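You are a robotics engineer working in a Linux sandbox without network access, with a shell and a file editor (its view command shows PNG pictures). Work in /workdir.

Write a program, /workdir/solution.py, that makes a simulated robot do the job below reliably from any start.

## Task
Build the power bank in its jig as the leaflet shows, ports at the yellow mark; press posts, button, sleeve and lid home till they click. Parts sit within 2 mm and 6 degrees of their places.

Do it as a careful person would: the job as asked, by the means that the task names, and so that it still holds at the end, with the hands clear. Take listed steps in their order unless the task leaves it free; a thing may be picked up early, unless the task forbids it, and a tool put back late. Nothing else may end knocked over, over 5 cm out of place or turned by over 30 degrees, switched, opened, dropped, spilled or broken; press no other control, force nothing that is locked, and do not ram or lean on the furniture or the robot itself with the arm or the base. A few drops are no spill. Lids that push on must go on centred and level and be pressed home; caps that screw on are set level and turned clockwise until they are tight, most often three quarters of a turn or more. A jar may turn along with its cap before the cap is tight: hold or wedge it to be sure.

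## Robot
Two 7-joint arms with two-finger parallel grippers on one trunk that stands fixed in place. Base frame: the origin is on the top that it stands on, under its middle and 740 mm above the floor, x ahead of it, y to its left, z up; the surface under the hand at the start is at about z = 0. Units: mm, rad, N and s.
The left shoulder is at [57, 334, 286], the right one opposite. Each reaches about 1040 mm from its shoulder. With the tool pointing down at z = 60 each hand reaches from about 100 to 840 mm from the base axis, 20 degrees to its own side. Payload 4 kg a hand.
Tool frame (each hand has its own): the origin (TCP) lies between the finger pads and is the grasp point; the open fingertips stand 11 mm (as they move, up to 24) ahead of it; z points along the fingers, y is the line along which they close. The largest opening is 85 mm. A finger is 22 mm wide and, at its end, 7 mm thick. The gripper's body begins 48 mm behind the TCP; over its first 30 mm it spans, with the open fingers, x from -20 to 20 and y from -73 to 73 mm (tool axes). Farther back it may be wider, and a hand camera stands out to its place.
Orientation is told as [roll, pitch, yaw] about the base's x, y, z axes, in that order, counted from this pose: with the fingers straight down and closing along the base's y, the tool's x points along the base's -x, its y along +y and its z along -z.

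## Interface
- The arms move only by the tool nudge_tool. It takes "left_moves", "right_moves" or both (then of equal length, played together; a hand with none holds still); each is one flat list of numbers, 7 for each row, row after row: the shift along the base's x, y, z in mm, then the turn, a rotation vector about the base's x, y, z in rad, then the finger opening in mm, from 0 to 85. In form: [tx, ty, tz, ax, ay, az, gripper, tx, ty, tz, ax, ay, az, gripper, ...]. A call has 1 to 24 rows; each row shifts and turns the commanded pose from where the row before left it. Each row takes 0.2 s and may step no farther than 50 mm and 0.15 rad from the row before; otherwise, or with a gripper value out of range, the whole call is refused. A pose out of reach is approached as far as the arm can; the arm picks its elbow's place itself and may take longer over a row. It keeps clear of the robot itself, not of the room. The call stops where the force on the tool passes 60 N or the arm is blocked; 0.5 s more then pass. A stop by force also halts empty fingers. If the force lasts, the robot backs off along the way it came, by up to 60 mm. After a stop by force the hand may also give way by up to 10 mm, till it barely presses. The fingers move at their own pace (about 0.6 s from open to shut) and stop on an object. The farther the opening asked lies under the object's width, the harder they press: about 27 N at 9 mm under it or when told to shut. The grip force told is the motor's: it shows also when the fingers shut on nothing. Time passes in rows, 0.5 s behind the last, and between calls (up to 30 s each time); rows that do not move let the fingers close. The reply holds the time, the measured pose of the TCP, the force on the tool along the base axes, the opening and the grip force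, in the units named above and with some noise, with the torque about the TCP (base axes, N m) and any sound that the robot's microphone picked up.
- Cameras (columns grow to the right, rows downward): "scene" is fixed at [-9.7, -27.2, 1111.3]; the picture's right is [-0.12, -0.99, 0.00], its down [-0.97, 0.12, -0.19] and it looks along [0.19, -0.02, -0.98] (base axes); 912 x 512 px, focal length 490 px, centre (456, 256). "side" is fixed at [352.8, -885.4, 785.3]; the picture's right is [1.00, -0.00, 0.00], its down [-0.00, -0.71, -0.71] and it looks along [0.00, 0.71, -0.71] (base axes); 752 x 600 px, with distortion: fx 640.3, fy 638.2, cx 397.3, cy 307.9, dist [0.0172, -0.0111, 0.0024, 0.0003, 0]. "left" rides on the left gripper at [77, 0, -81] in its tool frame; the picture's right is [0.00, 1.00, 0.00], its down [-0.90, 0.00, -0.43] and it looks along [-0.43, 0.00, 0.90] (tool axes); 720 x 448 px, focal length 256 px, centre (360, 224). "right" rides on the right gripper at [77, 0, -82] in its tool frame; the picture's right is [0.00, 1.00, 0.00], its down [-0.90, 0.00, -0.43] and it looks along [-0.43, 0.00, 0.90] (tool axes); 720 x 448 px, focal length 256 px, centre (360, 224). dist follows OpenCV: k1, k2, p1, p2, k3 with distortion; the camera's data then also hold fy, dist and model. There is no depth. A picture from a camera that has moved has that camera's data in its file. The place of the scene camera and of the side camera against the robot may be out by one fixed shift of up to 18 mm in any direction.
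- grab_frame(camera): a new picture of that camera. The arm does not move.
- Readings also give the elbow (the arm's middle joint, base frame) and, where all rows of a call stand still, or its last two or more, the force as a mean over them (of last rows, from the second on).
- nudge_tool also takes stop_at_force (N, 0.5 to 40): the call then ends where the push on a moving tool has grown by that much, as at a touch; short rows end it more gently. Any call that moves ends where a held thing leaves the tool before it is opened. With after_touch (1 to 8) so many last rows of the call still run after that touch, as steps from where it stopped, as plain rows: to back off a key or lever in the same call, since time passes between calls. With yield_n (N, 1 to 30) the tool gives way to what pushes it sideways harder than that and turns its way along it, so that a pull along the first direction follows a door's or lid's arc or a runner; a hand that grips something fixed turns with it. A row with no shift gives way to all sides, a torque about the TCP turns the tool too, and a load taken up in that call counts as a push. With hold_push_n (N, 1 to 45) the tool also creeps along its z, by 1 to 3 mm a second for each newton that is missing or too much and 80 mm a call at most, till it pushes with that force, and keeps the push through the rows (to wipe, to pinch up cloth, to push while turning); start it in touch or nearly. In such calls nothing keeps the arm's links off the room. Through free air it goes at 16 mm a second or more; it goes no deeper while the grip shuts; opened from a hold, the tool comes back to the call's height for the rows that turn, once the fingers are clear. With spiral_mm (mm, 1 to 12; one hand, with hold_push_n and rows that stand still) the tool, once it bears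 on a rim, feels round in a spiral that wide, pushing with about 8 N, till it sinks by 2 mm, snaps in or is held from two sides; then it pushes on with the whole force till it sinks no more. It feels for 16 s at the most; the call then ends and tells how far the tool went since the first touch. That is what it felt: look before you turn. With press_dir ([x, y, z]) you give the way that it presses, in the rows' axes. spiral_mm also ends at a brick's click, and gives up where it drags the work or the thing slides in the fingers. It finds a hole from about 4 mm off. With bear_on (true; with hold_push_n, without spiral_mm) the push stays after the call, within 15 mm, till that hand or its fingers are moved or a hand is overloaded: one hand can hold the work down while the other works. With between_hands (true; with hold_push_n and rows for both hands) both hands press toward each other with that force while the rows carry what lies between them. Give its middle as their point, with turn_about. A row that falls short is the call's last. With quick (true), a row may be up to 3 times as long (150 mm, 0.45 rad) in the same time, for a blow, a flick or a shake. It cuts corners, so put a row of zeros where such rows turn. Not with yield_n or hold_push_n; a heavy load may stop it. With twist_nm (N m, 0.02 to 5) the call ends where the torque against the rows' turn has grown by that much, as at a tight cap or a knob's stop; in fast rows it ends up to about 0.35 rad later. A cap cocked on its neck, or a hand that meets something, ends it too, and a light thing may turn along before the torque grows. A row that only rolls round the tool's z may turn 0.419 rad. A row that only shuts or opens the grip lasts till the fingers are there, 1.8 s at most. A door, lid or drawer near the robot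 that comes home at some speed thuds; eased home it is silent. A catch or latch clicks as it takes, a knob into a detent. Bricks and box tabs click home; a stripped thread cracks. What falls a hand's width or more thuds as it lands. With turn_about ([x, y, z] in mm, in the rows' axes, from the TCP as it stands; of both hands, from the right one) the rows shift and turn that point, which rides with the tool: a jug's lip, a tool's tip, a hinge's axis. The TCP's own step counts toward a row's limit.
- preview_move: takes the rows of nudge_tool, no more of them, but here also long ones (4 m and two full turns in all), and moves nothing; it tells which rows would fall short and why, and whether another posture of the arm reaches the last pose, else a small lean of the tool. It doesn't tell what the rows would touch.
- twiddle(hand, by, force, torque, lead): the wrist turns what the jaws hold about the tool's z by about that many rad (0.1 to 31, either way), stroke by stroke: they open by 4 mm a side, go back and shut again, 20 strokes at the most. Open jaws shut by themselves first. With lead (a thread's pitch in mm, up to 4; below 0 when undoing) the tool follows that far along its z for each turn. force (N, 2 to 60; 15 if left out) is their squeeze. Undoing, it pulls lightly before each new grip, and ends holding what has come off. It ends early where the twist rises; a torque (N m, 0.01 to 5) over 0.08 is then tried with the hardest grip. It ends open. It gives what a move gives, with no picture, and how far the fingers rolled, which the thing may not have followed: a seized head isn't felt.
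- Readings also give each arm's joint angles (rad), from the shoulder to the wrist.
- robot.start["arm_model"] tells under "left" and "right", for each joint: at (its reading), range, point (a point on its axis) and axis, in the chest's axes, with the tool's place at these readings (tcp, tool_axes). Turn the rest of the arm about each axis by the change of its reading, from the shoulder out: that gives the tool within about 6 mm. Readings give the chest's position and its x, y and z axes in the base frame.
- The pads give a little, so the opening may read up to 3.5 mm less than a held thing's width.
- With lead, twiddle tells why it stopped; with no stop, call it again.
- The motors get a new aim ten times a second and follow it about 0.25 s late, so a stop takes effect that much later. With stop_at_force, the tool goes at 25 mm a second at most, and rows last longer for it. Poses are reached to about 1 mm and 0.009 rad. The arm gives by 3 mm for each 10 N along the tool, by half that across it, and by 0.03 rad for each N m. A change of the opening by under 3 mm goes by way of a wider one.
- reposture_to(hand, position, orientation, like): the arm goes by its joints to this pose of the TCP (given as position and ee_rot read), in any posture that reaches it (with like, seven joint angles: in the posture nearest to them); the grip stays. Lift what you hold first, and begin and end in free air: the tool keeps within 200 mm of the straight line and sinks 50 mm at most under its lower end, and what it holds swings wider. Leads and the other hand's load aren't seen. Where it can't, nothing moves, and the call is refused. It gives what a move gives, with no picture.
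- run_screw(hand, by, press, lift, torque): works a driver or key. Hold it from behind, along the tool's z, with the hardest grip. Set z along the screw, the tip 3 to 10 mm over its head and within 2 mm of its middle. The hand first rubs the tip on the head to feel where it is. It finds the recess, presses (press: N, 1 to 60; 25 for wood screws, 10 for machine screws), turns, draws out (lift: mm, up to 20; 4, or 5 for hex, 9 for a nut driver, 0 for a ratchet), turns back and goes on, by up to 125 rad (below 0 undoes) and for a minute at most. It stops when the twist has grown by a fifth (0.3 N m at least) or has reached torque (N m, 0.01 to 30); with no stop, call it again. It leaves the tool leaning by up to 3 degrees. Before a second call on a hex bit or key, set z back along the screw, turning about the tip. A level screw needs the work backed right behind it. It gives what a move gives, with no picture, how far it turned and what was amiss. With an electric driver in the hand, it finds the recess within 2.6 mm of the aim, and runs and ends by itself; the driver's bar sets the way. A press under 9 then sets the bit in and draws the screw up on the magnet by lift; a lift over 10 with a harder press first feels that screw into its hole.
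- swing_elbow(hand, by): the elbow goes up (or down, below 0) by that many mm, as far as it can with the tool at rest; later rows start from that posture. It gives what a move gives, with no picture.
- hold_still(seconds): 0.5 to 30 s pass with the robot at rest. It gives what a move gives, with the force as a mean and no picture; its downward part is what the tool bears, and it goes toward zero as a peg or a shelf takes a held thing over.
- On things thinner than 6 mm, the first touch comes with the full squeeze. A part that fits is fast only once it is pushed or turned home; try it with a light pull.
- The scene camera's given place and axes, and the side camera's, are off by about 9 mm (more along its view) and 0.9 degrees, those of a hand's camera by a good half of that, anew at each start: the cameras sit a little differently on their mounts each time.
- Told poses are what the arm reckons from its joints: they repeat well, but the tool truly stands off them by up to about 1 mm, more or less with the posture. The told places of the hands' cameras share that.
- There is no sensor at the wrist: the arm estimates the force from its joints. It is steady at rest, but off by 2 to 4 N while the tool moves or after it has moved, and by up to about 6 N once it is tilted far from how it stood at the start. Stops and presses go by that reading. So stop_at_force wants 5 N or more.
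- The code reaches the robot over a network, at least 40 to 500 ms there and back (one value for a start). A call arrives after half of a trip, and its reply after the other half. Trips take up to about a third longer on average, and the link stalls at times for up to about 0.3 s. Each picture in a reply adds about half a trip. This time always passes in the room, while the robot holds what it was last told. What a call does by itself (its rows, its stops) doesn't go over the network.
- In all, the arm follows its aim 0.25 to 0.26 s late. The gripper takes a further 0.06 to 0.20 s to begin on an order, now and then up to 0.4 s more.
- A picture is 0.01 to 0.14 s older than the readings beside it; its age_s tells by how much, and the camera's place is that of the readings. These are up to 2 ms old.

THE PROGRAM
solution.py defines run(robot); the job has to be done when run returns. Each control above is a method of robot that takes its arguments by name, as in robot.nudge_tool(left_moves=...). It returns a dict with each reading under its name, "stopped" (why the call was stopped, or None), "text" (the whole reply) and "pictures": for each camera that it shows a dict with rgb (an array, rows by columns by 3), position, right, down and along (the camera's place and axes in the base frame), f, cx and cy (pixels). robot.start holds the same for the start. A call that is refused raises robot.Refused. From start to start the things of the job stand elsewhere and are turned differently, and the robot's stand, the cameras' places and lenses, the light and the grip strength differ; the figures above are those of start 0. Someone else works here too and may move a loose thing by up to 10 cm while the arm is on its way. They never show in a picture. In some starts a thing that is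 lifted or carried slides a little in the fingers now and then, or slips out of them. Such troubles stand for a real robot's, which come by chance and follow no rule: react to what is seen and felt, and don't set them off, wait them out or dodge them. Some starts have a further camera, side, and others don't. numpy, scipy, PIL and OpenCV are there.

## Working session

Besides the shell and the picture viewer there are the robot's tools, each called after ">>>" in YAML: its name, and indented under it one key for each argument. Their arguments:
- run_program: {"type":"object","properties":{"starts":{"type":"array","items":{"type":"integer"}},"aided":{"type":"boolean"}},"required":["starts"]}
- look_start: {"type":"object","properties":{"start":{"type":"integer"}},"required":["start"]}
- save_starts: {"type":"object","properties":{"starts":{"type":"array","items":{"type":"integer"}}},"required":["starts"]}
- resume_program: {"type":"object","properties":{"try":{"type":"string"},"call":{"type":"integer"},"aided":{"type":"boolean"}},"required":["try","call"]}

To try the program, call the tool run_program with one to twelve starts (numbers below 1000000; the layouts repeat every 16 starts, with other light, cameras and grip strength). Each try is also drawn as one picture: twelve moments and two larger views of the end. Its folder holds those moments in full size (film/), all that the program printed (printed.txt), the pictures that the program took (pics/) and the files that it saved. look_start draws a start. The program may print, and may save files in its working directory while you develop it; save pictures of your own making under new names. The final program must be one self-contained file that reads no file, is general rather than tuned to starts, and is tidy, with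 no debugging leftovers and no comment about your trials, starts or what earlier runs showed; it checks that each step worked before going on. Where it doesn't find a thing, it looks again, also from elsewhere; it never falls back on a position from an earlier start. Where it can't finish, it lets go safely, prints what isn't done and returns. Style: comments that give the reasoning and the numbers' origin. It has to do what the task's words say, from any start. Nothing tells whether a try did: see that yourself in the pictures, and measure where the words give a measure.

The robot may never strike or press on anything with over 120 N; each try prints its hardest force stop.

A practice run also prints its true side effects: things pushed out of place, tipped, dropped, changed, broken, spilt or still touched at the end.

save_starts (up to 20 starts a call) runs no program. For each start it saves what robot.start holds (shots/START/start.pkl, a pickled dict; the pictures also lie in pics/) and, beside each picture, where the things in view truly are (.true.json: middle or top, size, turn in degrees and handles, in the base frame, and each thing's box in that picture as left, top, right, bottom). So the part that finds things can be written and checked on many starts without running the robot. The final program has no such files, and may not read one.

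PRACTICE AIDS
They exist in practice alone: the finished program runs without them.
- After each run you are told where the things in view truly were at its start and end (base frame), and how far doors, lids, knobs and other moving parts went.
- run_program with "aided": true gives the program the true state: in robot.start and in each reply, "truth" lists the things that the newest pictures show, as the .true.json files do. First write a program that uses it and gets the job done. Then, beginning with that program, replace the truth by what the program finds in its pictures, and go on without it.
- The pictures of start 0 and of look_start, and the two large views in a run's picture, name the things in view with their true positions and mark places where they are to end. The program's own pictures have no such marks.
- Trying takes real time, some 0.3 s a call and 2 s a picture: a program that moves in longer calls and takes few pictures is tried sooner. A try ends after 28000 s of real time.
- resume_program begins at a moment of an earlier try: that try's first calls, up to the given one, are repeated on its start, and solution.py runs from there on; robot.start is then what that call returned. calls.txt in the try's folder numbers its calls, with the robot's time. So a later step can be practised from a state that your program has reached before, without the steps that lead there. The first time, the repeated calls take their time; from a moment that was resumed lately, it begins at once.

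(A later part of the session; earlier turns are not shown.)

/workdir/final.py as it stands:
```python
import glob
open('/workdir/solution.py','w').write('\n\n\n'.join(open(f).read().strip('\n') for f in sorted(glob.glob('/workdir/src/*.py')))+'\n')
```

View /tmp/a.png

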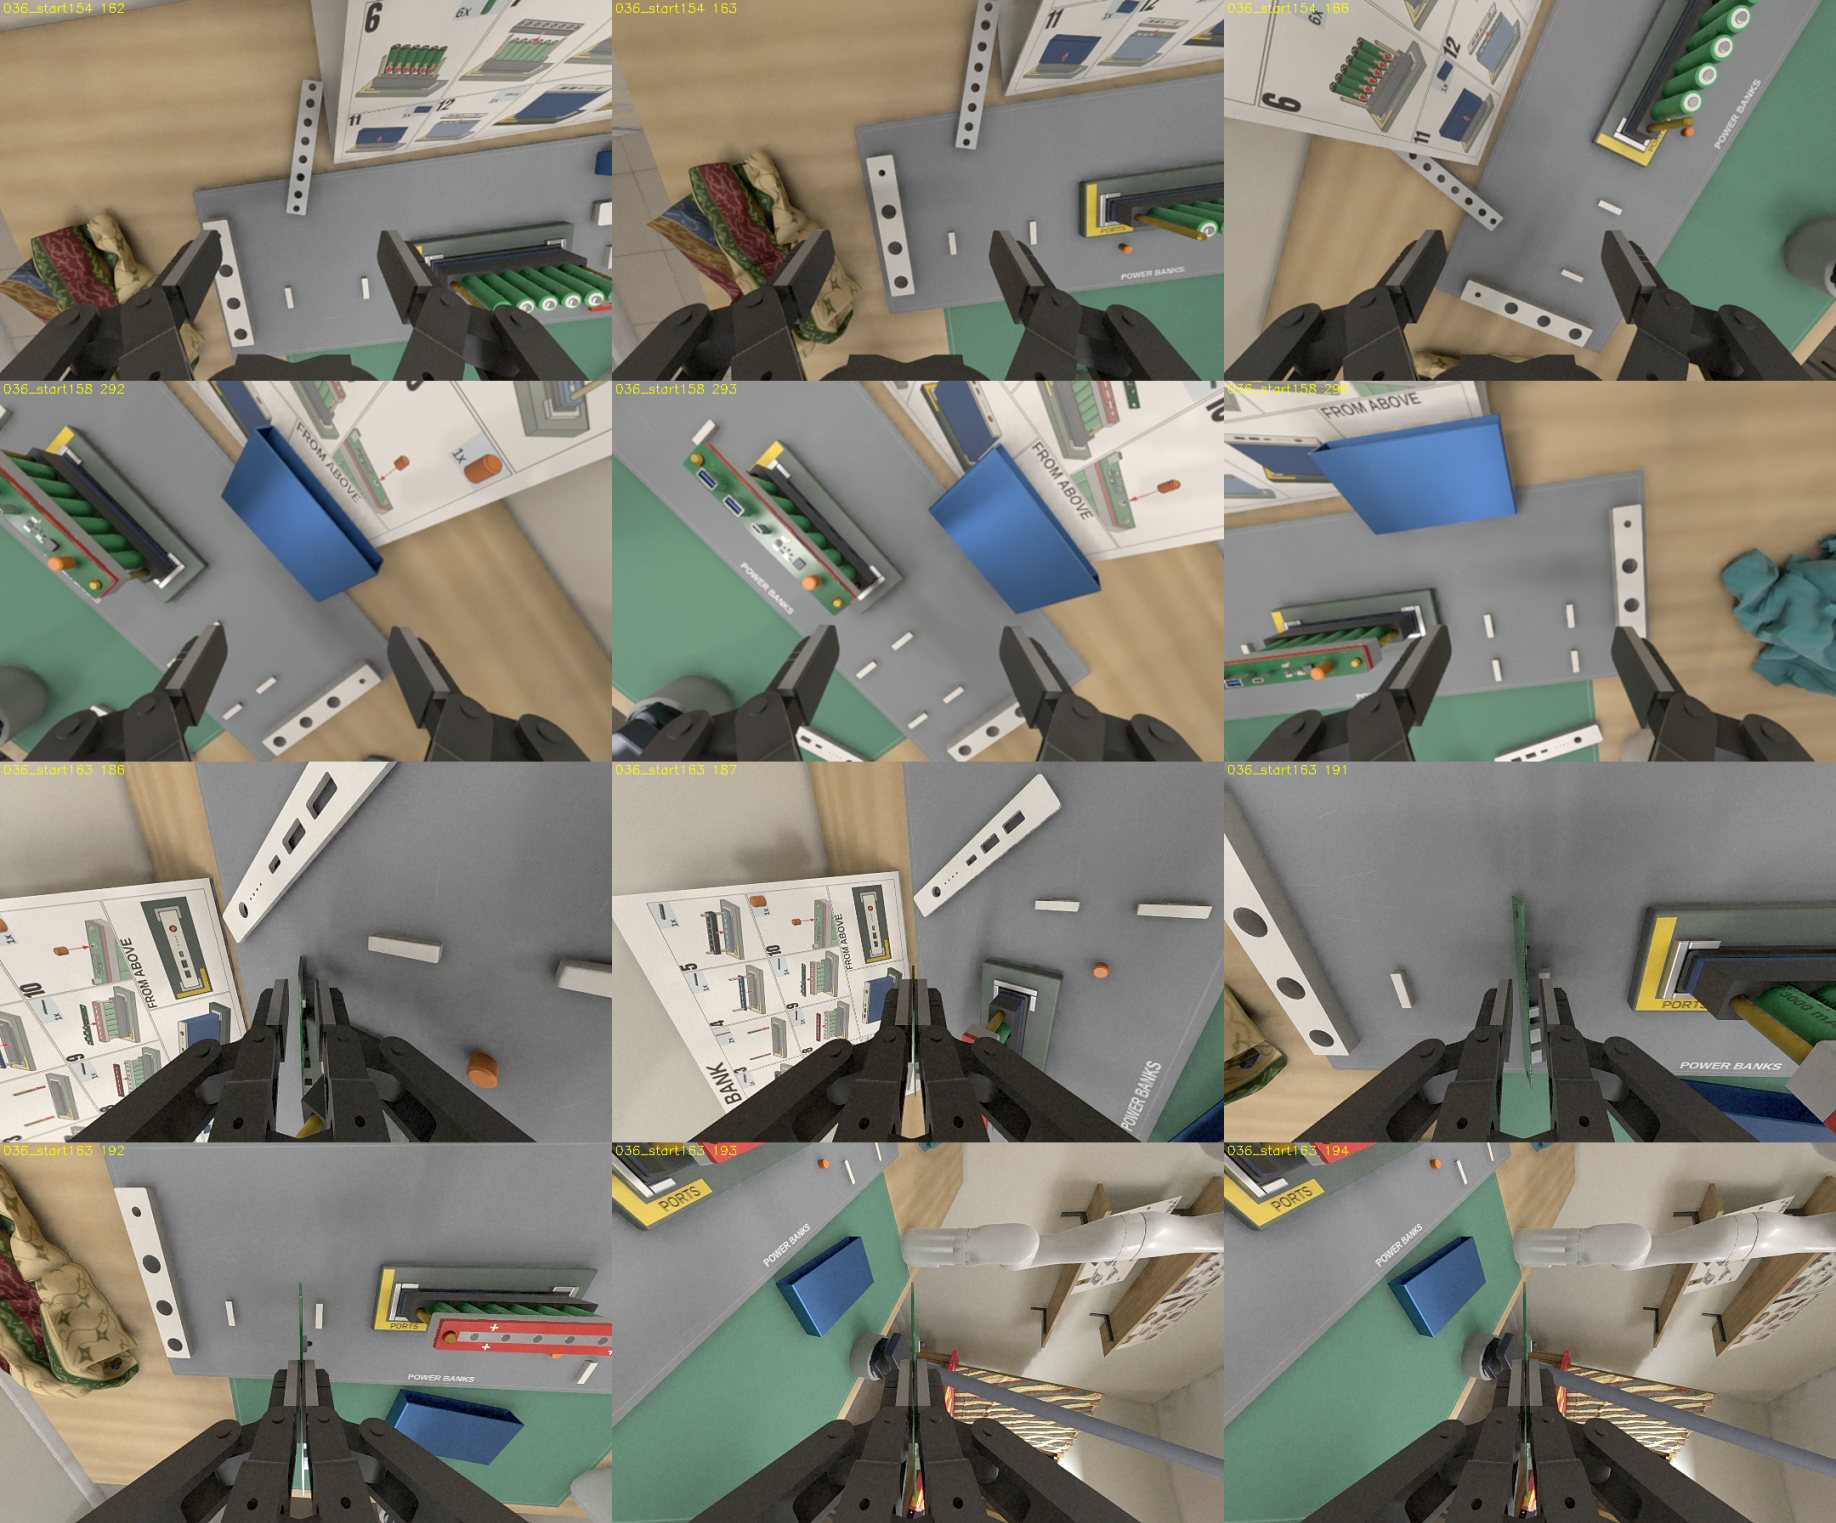

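```bash
cd /workdir && python final.py && wc -l solution.py src/*.py && cat src/47_bench.py
```

```text
  2247 solution.py
   173 src/10_geometry.py
   216 src/20_shapes.py
   169 src/30_camera.py
   165 src/40_fit.py
    75 src/45_search.py
   154 src/46_things.py
   162 src/47_bench.py
   207 src/50_arm.py
    78 src/55_grasps.py
   305 src/60_plan.py
   317 src/70_work.py
   222 src/80_build.py
  4490 total


# ---------------------------------------------------------------------------
# What is where
# ---------------------------------------------------------------------------

TABLE_AREA = np.array([(-60, -680), (740, 580)])  # as far as the hands reach on the table
# Shares of an outline: a true fit has 0.5 to 0.9, less if partly hidden; patterned cloth can give 0.4.
SURE, FAIR, LIKELY = 0.52, 0.44, 0.28
# The trunk's foot, bracket and mast, and the feet of the two arms.
OWN_BODY = (box(52, 52, (0, 100)) + box((-110, 78), 32, (90, 190)) + box((-160, -70), 30, (0, 1100))
            + box((12, 108), (282, 378), (0, 240)) + box((12, 108), (-378, -282), (0, 240)))
# In the jig's frame: the mat with its six rests; and the leaflet, taken a little
# steeper than it is to leave some room, with the wall behind it.
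MAT = box(380, (-125, 145), (-JIG_TOP, MAT_TOP - JIG_TOP)) + union(
    box(3.5, 16, (0, 7)).at(shift(x + end, y, MAT_TOP - JIG_TOP))
    for x, y in ((-222, -23), (222, -23), (222, -89)) for end in (-52, 52))
BACKDROP = (box(215, (0, 60), (0, 325)).at(shift(0, 164.5, -JIG_TOP) @ turn(-X * 0.51))
            + box(900, (390, 500), (0, 1200)))
MAT_SPOTS = list(itertools.product(range(-300, 301, 20), (-100, -60, 60, 100), [MAT_TOP - JIG_TOP]))
RACK_PLACES = [shift(x, 10, MAT_TOP - JIG_TOP) @ turn(Z * PI / 2) for x in (-352, 352)]
LEVEL = np.array([1, 1, 0.01, 1e-4, 1e-4, 0.01])  # the freedom of a level thing of known height
# Rolls and pitches to search with: upright, on the side and upside down; and leaning on something.
LEVEL_ATTITUDES = [(0, 0), (PI / 2, 0), (PI, 0)]
LEANING_ATTITUDES = [(0, 0.2), (0, 0.5), (0.8, 0), (1.25, 0), (PI / 2, 0.3), (2, 0), (2.4, 0), (PI, 0.2), (PI, 0.5)]


class Bench:
    def __init__(self):
        self.jig, self.racks = None, []
        self.loose = []  # things that lie about
        self.clutter = Boxes()  # other things, as far as they are known
        self.empty_places = []  # where a find did not stand a closer look
        self.snags = []  # poses at which a hand failed to get hold of the present part
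        self.kept_free = Boxes()  # room that is being cleared for a hand
        self.first_views, self.first_places = [], []  # the table as it was before anything was touched
        self.built = Shape()  # in the frame of the stack
        self.stack = np.eye(4)

    def standing(self, but=None):
        """Everything whose pose is known, as shapes in the base frame."""
        things = [thing for thing in [self.jig] + self.racks + self.loose if thing not in (None, but)]
        return [(thing.shape, thing.frame) for thing in things] + [(self.built, self.stack)]

    def hiders(self, but=None):
        return union(shape.hiders.at(frame) for shape, frame in self.standing(but))

    def ground(self):
        return box(2000, 2000, (-100, 0)) + (MAT.at(self.jig.frame) if self.jig else Boxes())

    def supports(self):
        return self.ground() + union(thing.solids for thing in [self.jig] + self.racks)

    def obstacles(self, but=None):
        things = union(shape.solids.at(frame) for shape, frame in self.standing(but))
        return things + OWN_BODY.grown(6) + (BACKDROP.at(self.jig.frame) if self.jig else Boxes())

    def snag_cost(self, tool):
        """What keeps a hand from trying again just what has failed."""
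        return sum(6 * abs(tool[:3, 1] @ snag[:3, 1]) / (1 + length((tool - snag)[:3, 3]) / 20) for snag in self.snags)

    def find_jig(self, table, views):
        """Find the jig and the racks, trim each camera on them, and note the clutter."""
        found = [jig for jig in candidates(table, views, "jig", (0, 0), 3, (MAT_TOP,)) if jig.share > LIKELY]
        if not found:
            return
        best = max(found, key=lambda jig: jig.share).frame
        ways = [shift(*best[:2, 3], JIG_TOP) @ turn(Z * (yaw_of(best) + half)) for half in (0, PI)]
        near = nearest_views(views, best[:3, 3], 8)
        self.jig = Thing("jig", max(ways, key=lambda frame: evidence(JIG.at(frame), near)))
        self.racks = [Thing("rack", self.jig.frame @ place) for place in RACK_PLACES]
        for lens in dict.fromkeys(view.lens for view in views):
            own = [view for view in views if view.lens is lens]
            trim_colours(own, apply(self.jig.frame, MAT_SPOTS))
            for thing in [self.jig] + self.racks:
                thing.frame, _ = fit(thing.shape, thing.frame, nearest_views(own, thing.middle, 8), 3 * LEVEL)
            calibrate_by_shapes(own, [self.jig] + self.racks)
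            self.find_clutter(own)
        self.stack = self.jig.frame

    def in_racks(self, views, kind):
        """Rods that may stand in the racks' holes; from above they are too small to search for."""
        places = {"post": (75,), "cell": (-75, -25, 25)}.get(kind, ())
        things = [Thing(kind, rack.frame @ shift(x)) for rack in self.racks for x in places]
        return [thing.refit(nearest_views(views, thing.middle, 5), 2, self.hiders()) for thing in things]

    def on_stack(self, views, step):
        """The step's part, if it has been left in or over its place; else None."""
        # A post can lean by 0.12 rad in its hole, and a bar hang on the posts by as much.
        tilts = 0.12 * (spokes(8) if step.kind in ROUND else np.outer((-1, -0.5, 0.5, 1), Y))
        things = [Thing(step.kind, self.stack @ shift(step.x, 0, height) @ turn(tilt))
                  for height in np.arange(step.seat, step.entry + 5, 5) for tilt in (0 * Z, *tilts)]
        best = max((thing.refit(nearest_views(views, thing.middle, 5), 2, self.hiders()) for thing in things),
                   key=lambda thing: thing.share)
        return best if best.share > SURE else None

    def find_clutter(self, views):
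        """Mark whatever else stands out from the table, by the features on it."""
        points = feature_points(views)
        unknown = (self.obstacles() + self.ground()).gaps(points).min(axis=0) > 6
        points = points[unknown & (points[:, 2] > 14) & (points[:, 2] < 125)]  # from over the mat to under the hands
        self.clutter += union(box(8, 8, 8).at(pose(point)) for point in np.unique((points / 5).round() * 5, axis=0))

    def clear_clutter(self, thing):
        """A part's own features are no clutter; nor are lone ones, which are mismatches."""
        clutter = self.clutter[thing.solids.gaps(self.clutter.middles).min(axis=0) > 12]
        apart = length((clutter.middles[:, None] - clutter.middles)[..., :2])
        self.clutter = clutter[((apart > 15) & (apart < 60)).sum(axis=1) > 3]

    def has_room(self, thing, in_the_open):
        """Whether a find is neither inside something known nor a picture on the leaflet."""
        taken = union(other.solids for other in self.loose)
        if in_the_open:
            taken = self.hiders() + self.ground()[:2].grown(-3) + OWN_BODY + BACKDROP.at(self.jig.frame @ shift(z=25))
        solids = thing.solids  # a bar's ends do not count, as a post may run through them
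        return Boxes(solids.frames, np.minimum(solids.halves, 62)).clearance(taken) > -3

    def is_mirage(self, thing):
        """Whether a find shows about as well in the first pictures, when that part was known to be elsewhere."""
        if any(kind == thing.kind and length(place - thing.middle) < 40 for kind, place in self.first_places):
            return False
        views = nearest_views(self.first_views, thing.middle, 5)
        return Thing(thing.kind, thing.frame).refit(views, 1, self.hiders()).share > thing.share - 0.12

    def add(self, thing, views):
        """Take a find into the loose things. What has toppled off the mat lies with its top away from it."""
        self.clear_clutter(thing)
        hiders, inside = self.hiders() + self.clutter, apply(inverse(self.jig.frame), thing.middle)
        outward = self.jig.frame[:3, :2] @ (inside - np.clip(inside, *MAT.bounds()))[:2]
        if thing.frame[:3, 2] @ (Z + 0.5 * unit(outward)) < 0:
            thing.frame = thing.turned_over().frame
            thing.refit(views, 1.5, hiders)
        thing.reconsider(views, hiders)
        thing.choose_side(views, hiders)
        thing.bed(self.supports(), views, hiders)
        self.loose.append(thing)

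    def find_parts(self, table, views, wanted, effort):
        """Add the wanted parts to the loose things, the surest first. Returns what is still missing.

        With an effort of 1 or 2, they may also lean or lie on the stack, and weaker finds are accepted.
        """
        wanted = Counter(wanted)
        found = [(thing, False) for kind in wanted for thing in self.in_racks(views, kind)]
        tops = set(JIG_TOP + self.built.solids.heights(np.outer((-55, 55), X)))
        rounds = [(attitude, (0, MAT_TOP)) for attitude in LEVEL_ATTITUDES]
        if effort:
            rounds += [(attitude, (top,)) for top in tops | {JIG_TOP} for attitude in LEVEL_ATTITUDES]
            rounds += [(attitude, (top,)) for top in sorted(tops | {MAT_TOP + 4}) for attitude in LEANING_ATTITUDES]
        for number, (attitude, supports) in enumerate(rounds, 1):
            needed = SURE if number < len(rounds) else FAIR if effort < 2 else LIKELY
            hiders = self.hiders() + self.clutter if effort else Boxes()
            for kind, count in wanted.items():
                things = candidates(table, views, kind, attitude, count + 4 + 4 * effort, supports, hiders)
                found += [(thing, True) for thing in things]
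            for thing, in_the_open in sorted(found, key=lambda entry: -entry[0].share):
                tried = any(length(thing.middle - place) < 12 for place in self.empty_places)
                if (thing.share > (SURE if tried else needed) and wanted[thing.kind]
                        and self.has_room(thing, in_the_open) and not self.is_mirage(thing)):
                    self.add(thing, nearest_views(views, thing.middle, 5))
                    wanted -= Counter([thing.kind])
        return wanted
```

```bash
cd /workdir && cat src/70_work.py
```

```text
# ---------------------------------------------------------------------------
# Moving about, looking and fetching
# ---------------------------------------------------------------------------

# x, y, z, yaw and pitch of the left hand; the right one mirrors them. They cover
# the table, and turn and tip the camera enough to tell how it is mounted.
SURVEY = [(380, 430, 250, PI / 2, 0.3), (470, 260, 240, 0.6, 0.1), (300, 290, 250, 0.6, 0.4),
          (300, 190, 250, PI / 2, 0.1), (400, 120, 150, PI / 2, -0.2), (340, 20, 150, PI, -0.3),
          (230, 90, 260, PI, 0.1), (450, 170, 220, PI, 0.4), (350, -20, 200, -PI / 2, 0.4),
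          (430, 260, 240, -PI / 2, 0.3), (480, 390, 240, PI, 0.2), (340, 330, 250, PI, 0),
          (290, 520, 230, -PI / 2 - 0.6, -0.1)]


class Worker:
    def __init__(self, robot):
        self.readings = dict(robot.start, snaps=0, pops=0)
        self.arms = [Arm(robot, self.readings, name) for name in ("left", "right")]
        self.bench = Bench()
        self.plan = Planner(self.bench, self.arms)
        self.todo = list(STEPS)
        self.surveys_left = 0  # for the present step
        self.last_seen = None  # where to look, should the part in hand go astray

    def rise(self, arm):
        above = raised(arm.aim, arm.load_boxes())
        if arm.held and above[2, 3] > arm.aim[2, 3] + 13:
            arm.move(shift(z=13) @ arm.aim, pace=2)  # drawn out fast, a part can take its neighbour along
        if above[2, 3] > arm.aim[2, 3] + 3:
            arm.move(above)

    def travel(self, arm, goal):
        step = step_between(arm.aim, goal)
        if length(step[:3]) < 70 and length(step[3:]) < 0.3:
            arm.move(goal)
        elif stops := self.plan.route(arm, goal):
            for stop in stops:
                arm.reposture(stop)
        else:
            raise Mishap(f"no free way for the {arm.name} hand")

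    def park(self, arm):
        if length(arm.tool[:3, 3] - arm.parked[:3, 3]) > 10:
            self.rise(arm)
            self.travel(arm, arm.parked)

    def go_over(self, arm, goal):
        """Bring the hand, through the free air over the parts, to a pose or straight above it."""
        self.park(self.plan.other(arm))
        self.rise(arm)
        self.travel(arm, raised(goal, arm.load_boxes()))

    def tour(self, arm, poses):
        """A view from each of these poses that the hand can get to."""
        views = []
        arm.set_opening(85)
        for goal in poses:
            try:
                self.go_over(arm, goal)
                views.append(arm.look())
            except Mishap:
                continue
        return views

    def missing(self):
        return Counter(step.kind for step in self.todo) - Counter(thing.kind for thing in self.bench.loose)

    def survey(self):
        """Look over the whole table for the parts that are still to be fitted; if need be, from new places again."""
        views = []
        for effort, offset in enumerate((shift(), shift(-35, 30, 15), shift(15, -40, -25))):
            for arm in self.arms:
                views += self.tour(arm, [offset @ hand_pose((x, y * arm.side, z), yaw * arm.side, pitch)
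                                         for x, y, z, yaw, pitch in SURVEY])
                if not self.bench.jig:
                    own = [view for view in views if view.lens is arm.lens]
                    balance_colours(own)
                    calibrate_by_features(own)
            table = TableMap(views, *TABLE_AREA)
            if not self.bench.jig:
                self.bench.find_jig(table, views)
            if self.bench.jig:
                self.bench.loose = []
                if not self.bench.find_parts(table, views, self.missing(), effort):
                    break
        return views

    def look_around(self, place):
        """Views of a place from above and from four sides."""
        arm, poses = self.arms[int(place[1] < 0)], []
        for dx, dy in ((0, 0), (-70, 80), (70, 80), (70, -80), (-70, -80)):
            options = [hand_pose((place[0] + dx, place[1] + dy, 200), yaw, 0.25) @ shift(-50) for yaw in range(6)]
            options = [tool for tool in options if arm.reaches(tool)
                       and gap(hand_boxes(85).at(tool), self.bench.obstacles()) > 15]
            poses += sorted(options, key=lambda tool: strain(arm.joints_for(tool)))[:1]
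        return self.tour(arm, poses)

    def inspect(self, thing):
        """The stubby button looks much the same on any face, so it is looked at closely from five sides."""
        arm, fixed, views = self.arms[int(thing.middle[1] < 0)], self.bench.obstacles() + self.bench.clutter, []
        self.rise(arm)
        arm.set_opening(25)
        for yaw in np.arange(5) * 0.4 * PI:
            for distance in (45, 70, 100, 150):
                tool = hand_pose(thing.middle, yaw, -0.25) @ shift(z=-distance)
                if self.plan.can_work(arm, tool) and gap(hand_boxes(25).at(tool), fixed) > 8:
                    with contextlib.suppress(Mishap):
                        self.go_over(arm, tool)
                        arm.move(tool)
                        views.append(arm.look())
                    break
        thing.choose_face(views, self.bench.hiders(but=thing) + self.bench.clutter)

    def measure_grip(self, arm, free=True):
        """Look how the held part sits in the fingers. Returns the view.

        Only where it hangs `free` does enough of it show to search for a longer
        slide, or to judge a round part at all.
        """
        thing, view = arm.held, arm.look()
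        if arm.has_lost():
            raise Mishap(f"the {thing.kind} has slipped out of the fingers")
        if thing.kind in ROUND and not free:
            return view
        newest = view.in_hand(self.bench.built.solids.at(self.bench.stack).grown(-0.3))
        pads = shift(z=fingertip(arm.width) - 8)
        # The flat pads leave a part free only to slide along them and to swing about y.
        spread = (0.25, 0.7, 1.5, 0.008, 0.008, 1e-4) if thing.kind in ROUND else (2, 1, 1.5, 0.008, 0.04, 0.012)

        def fitted(guess, views):
            return fit(thing.shape, guess, views, spread, pivot=pads)

        grip, share = fitted(arm.expected_grip, [newest])
        if free and share < max(0.6, thing.share - 0.12):
            # Its weight draws it down, and swings it far only if it is held off its middle.
            down = -unit(arm.tool[2, :3] * (1, 0, 1))
            lever = np.cross(apply(arm.grip, thing.shape.middle) - pads[:3, 3], down)[1]
            angles = np.copysign(0.09, lever) * np.arange(-1, 10 if abs(lever) > 6 else 2)
            guesses = [pose(down * slide) @ turn_about(pads[:3, 3], Y * angle) @ arm.grip
                       for slide, angle in itertools.product(range(0, 31, 3), angles)]
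            jaws = box(11, 45, (-30, 8)).at(pads)
            other, other_share = max((fitted(guess, [newest]) for guess in guesses
                                      if thing.shape.solids.at(guess).clearance(jaws) < 0),
                                     key=lambda found: found[1], default=(grip, share))
            if other_share > max(share + 0.15, FAIR):
                grip, share = other, other_share
        # A rod's flanks hardly show against the pads, nor a dark part's edges in the shade.
        if share < (0.2 if thing.kind in ROUND else LIKELY) / view.dimness:
            raise Mishap(f"the {thing.kind} does not sit in the fingers as it should")
        corners = thing.shape.solids.corners()
        if length(apply(grip, corners) - apply(arm.grip, corners)).max() > 2:
            arm.expect(grip)
        # As long as it has not moved, the pictures before help with their other backgrounds.
        arm.grip_views = arm.grip_views[-2:] + [newest]
        arm.grip, thing.share = fitted(arm.expected_grip, arm.grip_views)
        thing.frame = arm.tool @ arm.grip
        return view

    def aim_at(self, arm, thing, hiders, views):
        """Take one more look at a part, and refit it to the looks so far."""
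        views.append(arm.look())
        in_sight = hiders.hide(views[-1].eye, thing.solids[0].corners()).mean() < 0.8
        share = Thing(thing.kind, thing.frame).refit(views[-1:], 2, hiders).share
        if in_sight and share < max(0.5 * thing.share, 0.25 / views[-1].dimness):
            self.bench.empty_places.append(thing.middle)
            raise Mishap(f"the {thing.kind} is not where it was seen")
        thing.refit(views, 2, hiders)

    def close_on(self, arm, thing, grasp):
        """From where the fingers stand clear, go in and grip."""
        clear, closed = way_in(thing.frame, grasp)
        arm.move(clear)
        if arm.feel(closed) > 2.5:
            arm.slide(clear)
            raise Mishap(f"the fingers met something on their way to the {thing.kind}")
        if self.readings["stopped"]:
            arm.move(pose(unit(clear[:3, 3] - closed[:3, 3]) * 1.5) @ arm.tool)
        # The first pinch pushes the part to the middle and may cock it; the second finds it lying square.
        arm.set_opening(0)
        arm.set_opening(max(arm.width, grasp.width) + 4)
        arm.set_opening(0)
        if not max(grasp.width - 3.5, SHUT) < arm.width < grasp.width + 2:
            self.bench.empty_places += [thing.middle] * (arm.width < SHUT)
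            arm.set_opening(max(arm.width, grasp.width) + 8)
            arm.slide(clear)
            raise Mishap(f"the fingers did not close properly on the {thing.kind}")
        self.bench.snags.clear()
        # The jaws have centred the part and turned it square to them; the rest is as it was seen.
        error = step_between(np.eye(4), inverse(arm.tool) @ closed) * (1, 0, 1, 0, 1, 0)
        arm.take(thing, moved(np.eye(4), error) @ inverse(grasp.tool))

    def aside(self, arm, tool):
        """A pose beside this one, for a second line of sight."""
        fixed, width = self.bench.obstacles() + (self.holder().boxes() if self.holder() else Boxes()), round(arm.width)
        options = filter(arm.reaches, (raised(tool @ shift(y=y), hand_boxes(0)) for y in (45, -45, 0)))
        return max(options, key=lambda option: min(gap(arm.limb(option, width)[1:], fixed), 15), default=tool)

    def shove(self, arm, start, way):
        self.bench.snags.append(start)
        self.go_over(arm, start)
        arm.set_opening(0)
        if arm.feel(start) < 3:
            arm.feel(pose(way) @ start, force=10)
            self.last_seen += (arm.tool - start)[:3, 3] / 2
            arm.move(pose(-8 * unit(way) + 3 * Z) @ arm.aim)

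    def make_room(self, thing):
        """Push a hemmed-in part into the open; failing that, return a grasp of what is in the way."""
        if not (push := next(self.plan.without([thing]).pushes(thing), None)):
            pick, self.bench.kept_free = self.plan.clearing(thing)
            if pick:
                return pick
        # Pushed, it may roll or swing; and if nothing will do, it may be mistaken. So it has to be found anew.
        self.bench.loose.remove(thing)
        self.bench.empty_places.append(thing.middle)
        self.last_seen = thing.middle
        if push:
            self.shove(*push)
        raise Mishap(f"the {thing.kind} lay where no grasp had room")

    def pick_up(self, step):
        """Take the step's part, or one that is in its way. Two looks on the way down tell whether it has moved."""
        if self.surveys_left and not any(thing.kind == step.kind for thing in self.bench.loose):
            self.surveys_left -= 1
            self.survey()
        if not (things := [thing for thing in self.bench.loose if thing.kind == step.kind]):
            raise Mishap(f"no {step.kind} is to be seen")
        if step.kind == "button":
            self.inspect(things[0])
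        _, arm, thing, grasp, opening = self.plan.pick(step, things) or self.make_room(things[0])
        self.bench.snags.append(thing.frame @ grasp.tool)
        clear = way_in(thing.frame, grasp)[0]
        # Leaning with its camera uppermost, the hand has to stand back, or its fingers would hide the part.
        above = raised(clear @ shift(z=-140 * max(0, clear[2, 0])), hand_boxes(0))
        self.rise(arm)
        arm.set_opening(opening)
        self.go_over(arm, self.aside(arm, above))
        self.bench.loose.remove(thing)
        self.last_seen, hiders, views = thing.middle, self.bench.hiders() + self.bench.clutter, []
        self.aim_at(arm, thing, hiders, views)
        thing.bed(self.bench.supports(), views, hiders)
        clear = way_in(thing.frame, grasp)[0]
        arm.move(raised(clear, arm.load_boxes()))
        arm.move(clear, pace=20)
        self.aim_at(arm, thing, hiders, views)
        mistaken = thing.reconsider(views, hiders) | thing.choose_side(views, hiders)
        thing.bed(self.bench.supports(), views, hiders)
        if mistaken:
            self.bench.snags.pop()
            self.bench.loose.append(thing)
        else:
            self.close_on(arm, thing, grasp)
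            for goal in self.plan.drawing_out(arm) or [pose(-25 * unit(thing.frame[:3, :3] @ grasp.way_in)) @ arm.aim]:
                arm.move(goal, pace=13)
            self.rise(arm)
            self.measure_grip(arm)
        self.last_seen = None

    def hand_over(self, giver, meeting):
        """Pass the part to the other hand, unless that hand sees that it is the wrong way up."""
        taker, thing, grasp = self.plan.other(giver), giver.held, meeting.grasp
        self.go_over(giver, meeting.giver_tool)
        self.measure_grip(giver)
        hiders, views = hand_boxes(round(giver.width)).at(giver.tool), []
        away = way_in(thing.frame, grasp)[0] @ shift(z=-70)
        taker.set_opening(grasp.width + 14)
        self.travel(taker, away)
        try:
            # The taker goes by its own pictures, as the two arms disagree by up to 2 mm.
            for stop in (self.aside(taker, away), away @ shift(z=65)):
                taker.move(stop)
                self.aim_at(taker, thing, hiders, views)
            before = thing.frame
            turned, thing.top_seen = thing.choose_side(views, hiders), True
            if turned:
                giver.expect(giver.grip @ inverse(before) @ thing.frame)
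                return
            self.close_on(taker, thing, grasp)
        finally:
            if not taker.held:
                taker.move(away)
        giver.let_go()
        giver.move(giver.aim @ shift(z=-90))
        self.measure_grip(taker)

    def set_down(self, arm):
        self.park(self.plan.other(arm))
        self.rise(arm)
        thing, (goal, drop) = arm.held, self.plan.setting_down(arm)
        self.go_over(arm, goal)
        arm.feel(shift(z=8) @ goal)
        arm.feel(shift(z=-5) @ goal, force=5, pace=1.5)
        arm.let_go()
        arm.move(arm.aim @ shift(z=-45), pace=10)
        thing.frame, self.bench.kept_free = shift(z=-drop) @ goal @ arm.grip, Boxes()
        self.bench.loose.append(thing)

    def holder(self):
        return next((arm for arm in self.arms if arm.held), None)

    def fetch(self, step):
        """Get the part into a hand that can place it. Returns that arm and the part's place in the stack."""
        for _ in range(12):
            if not (arm := self.holder()):
                self.pick_up(step)
            elif arm.held.kind != step.kind:
                self.set_down(arm)
            elif placing := self.plan.placing(arm, step, arm.grip, arm.width):
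                return arm, placing[1]
            elif meeting := self.plan.meeting(arm, step, arm.grip, arm.width):
                self.hand_over(arm, meeting)
            else:
                self.set_down(arm)
        raise Mishap(f"found no grip to place the {step.kind} with")
```

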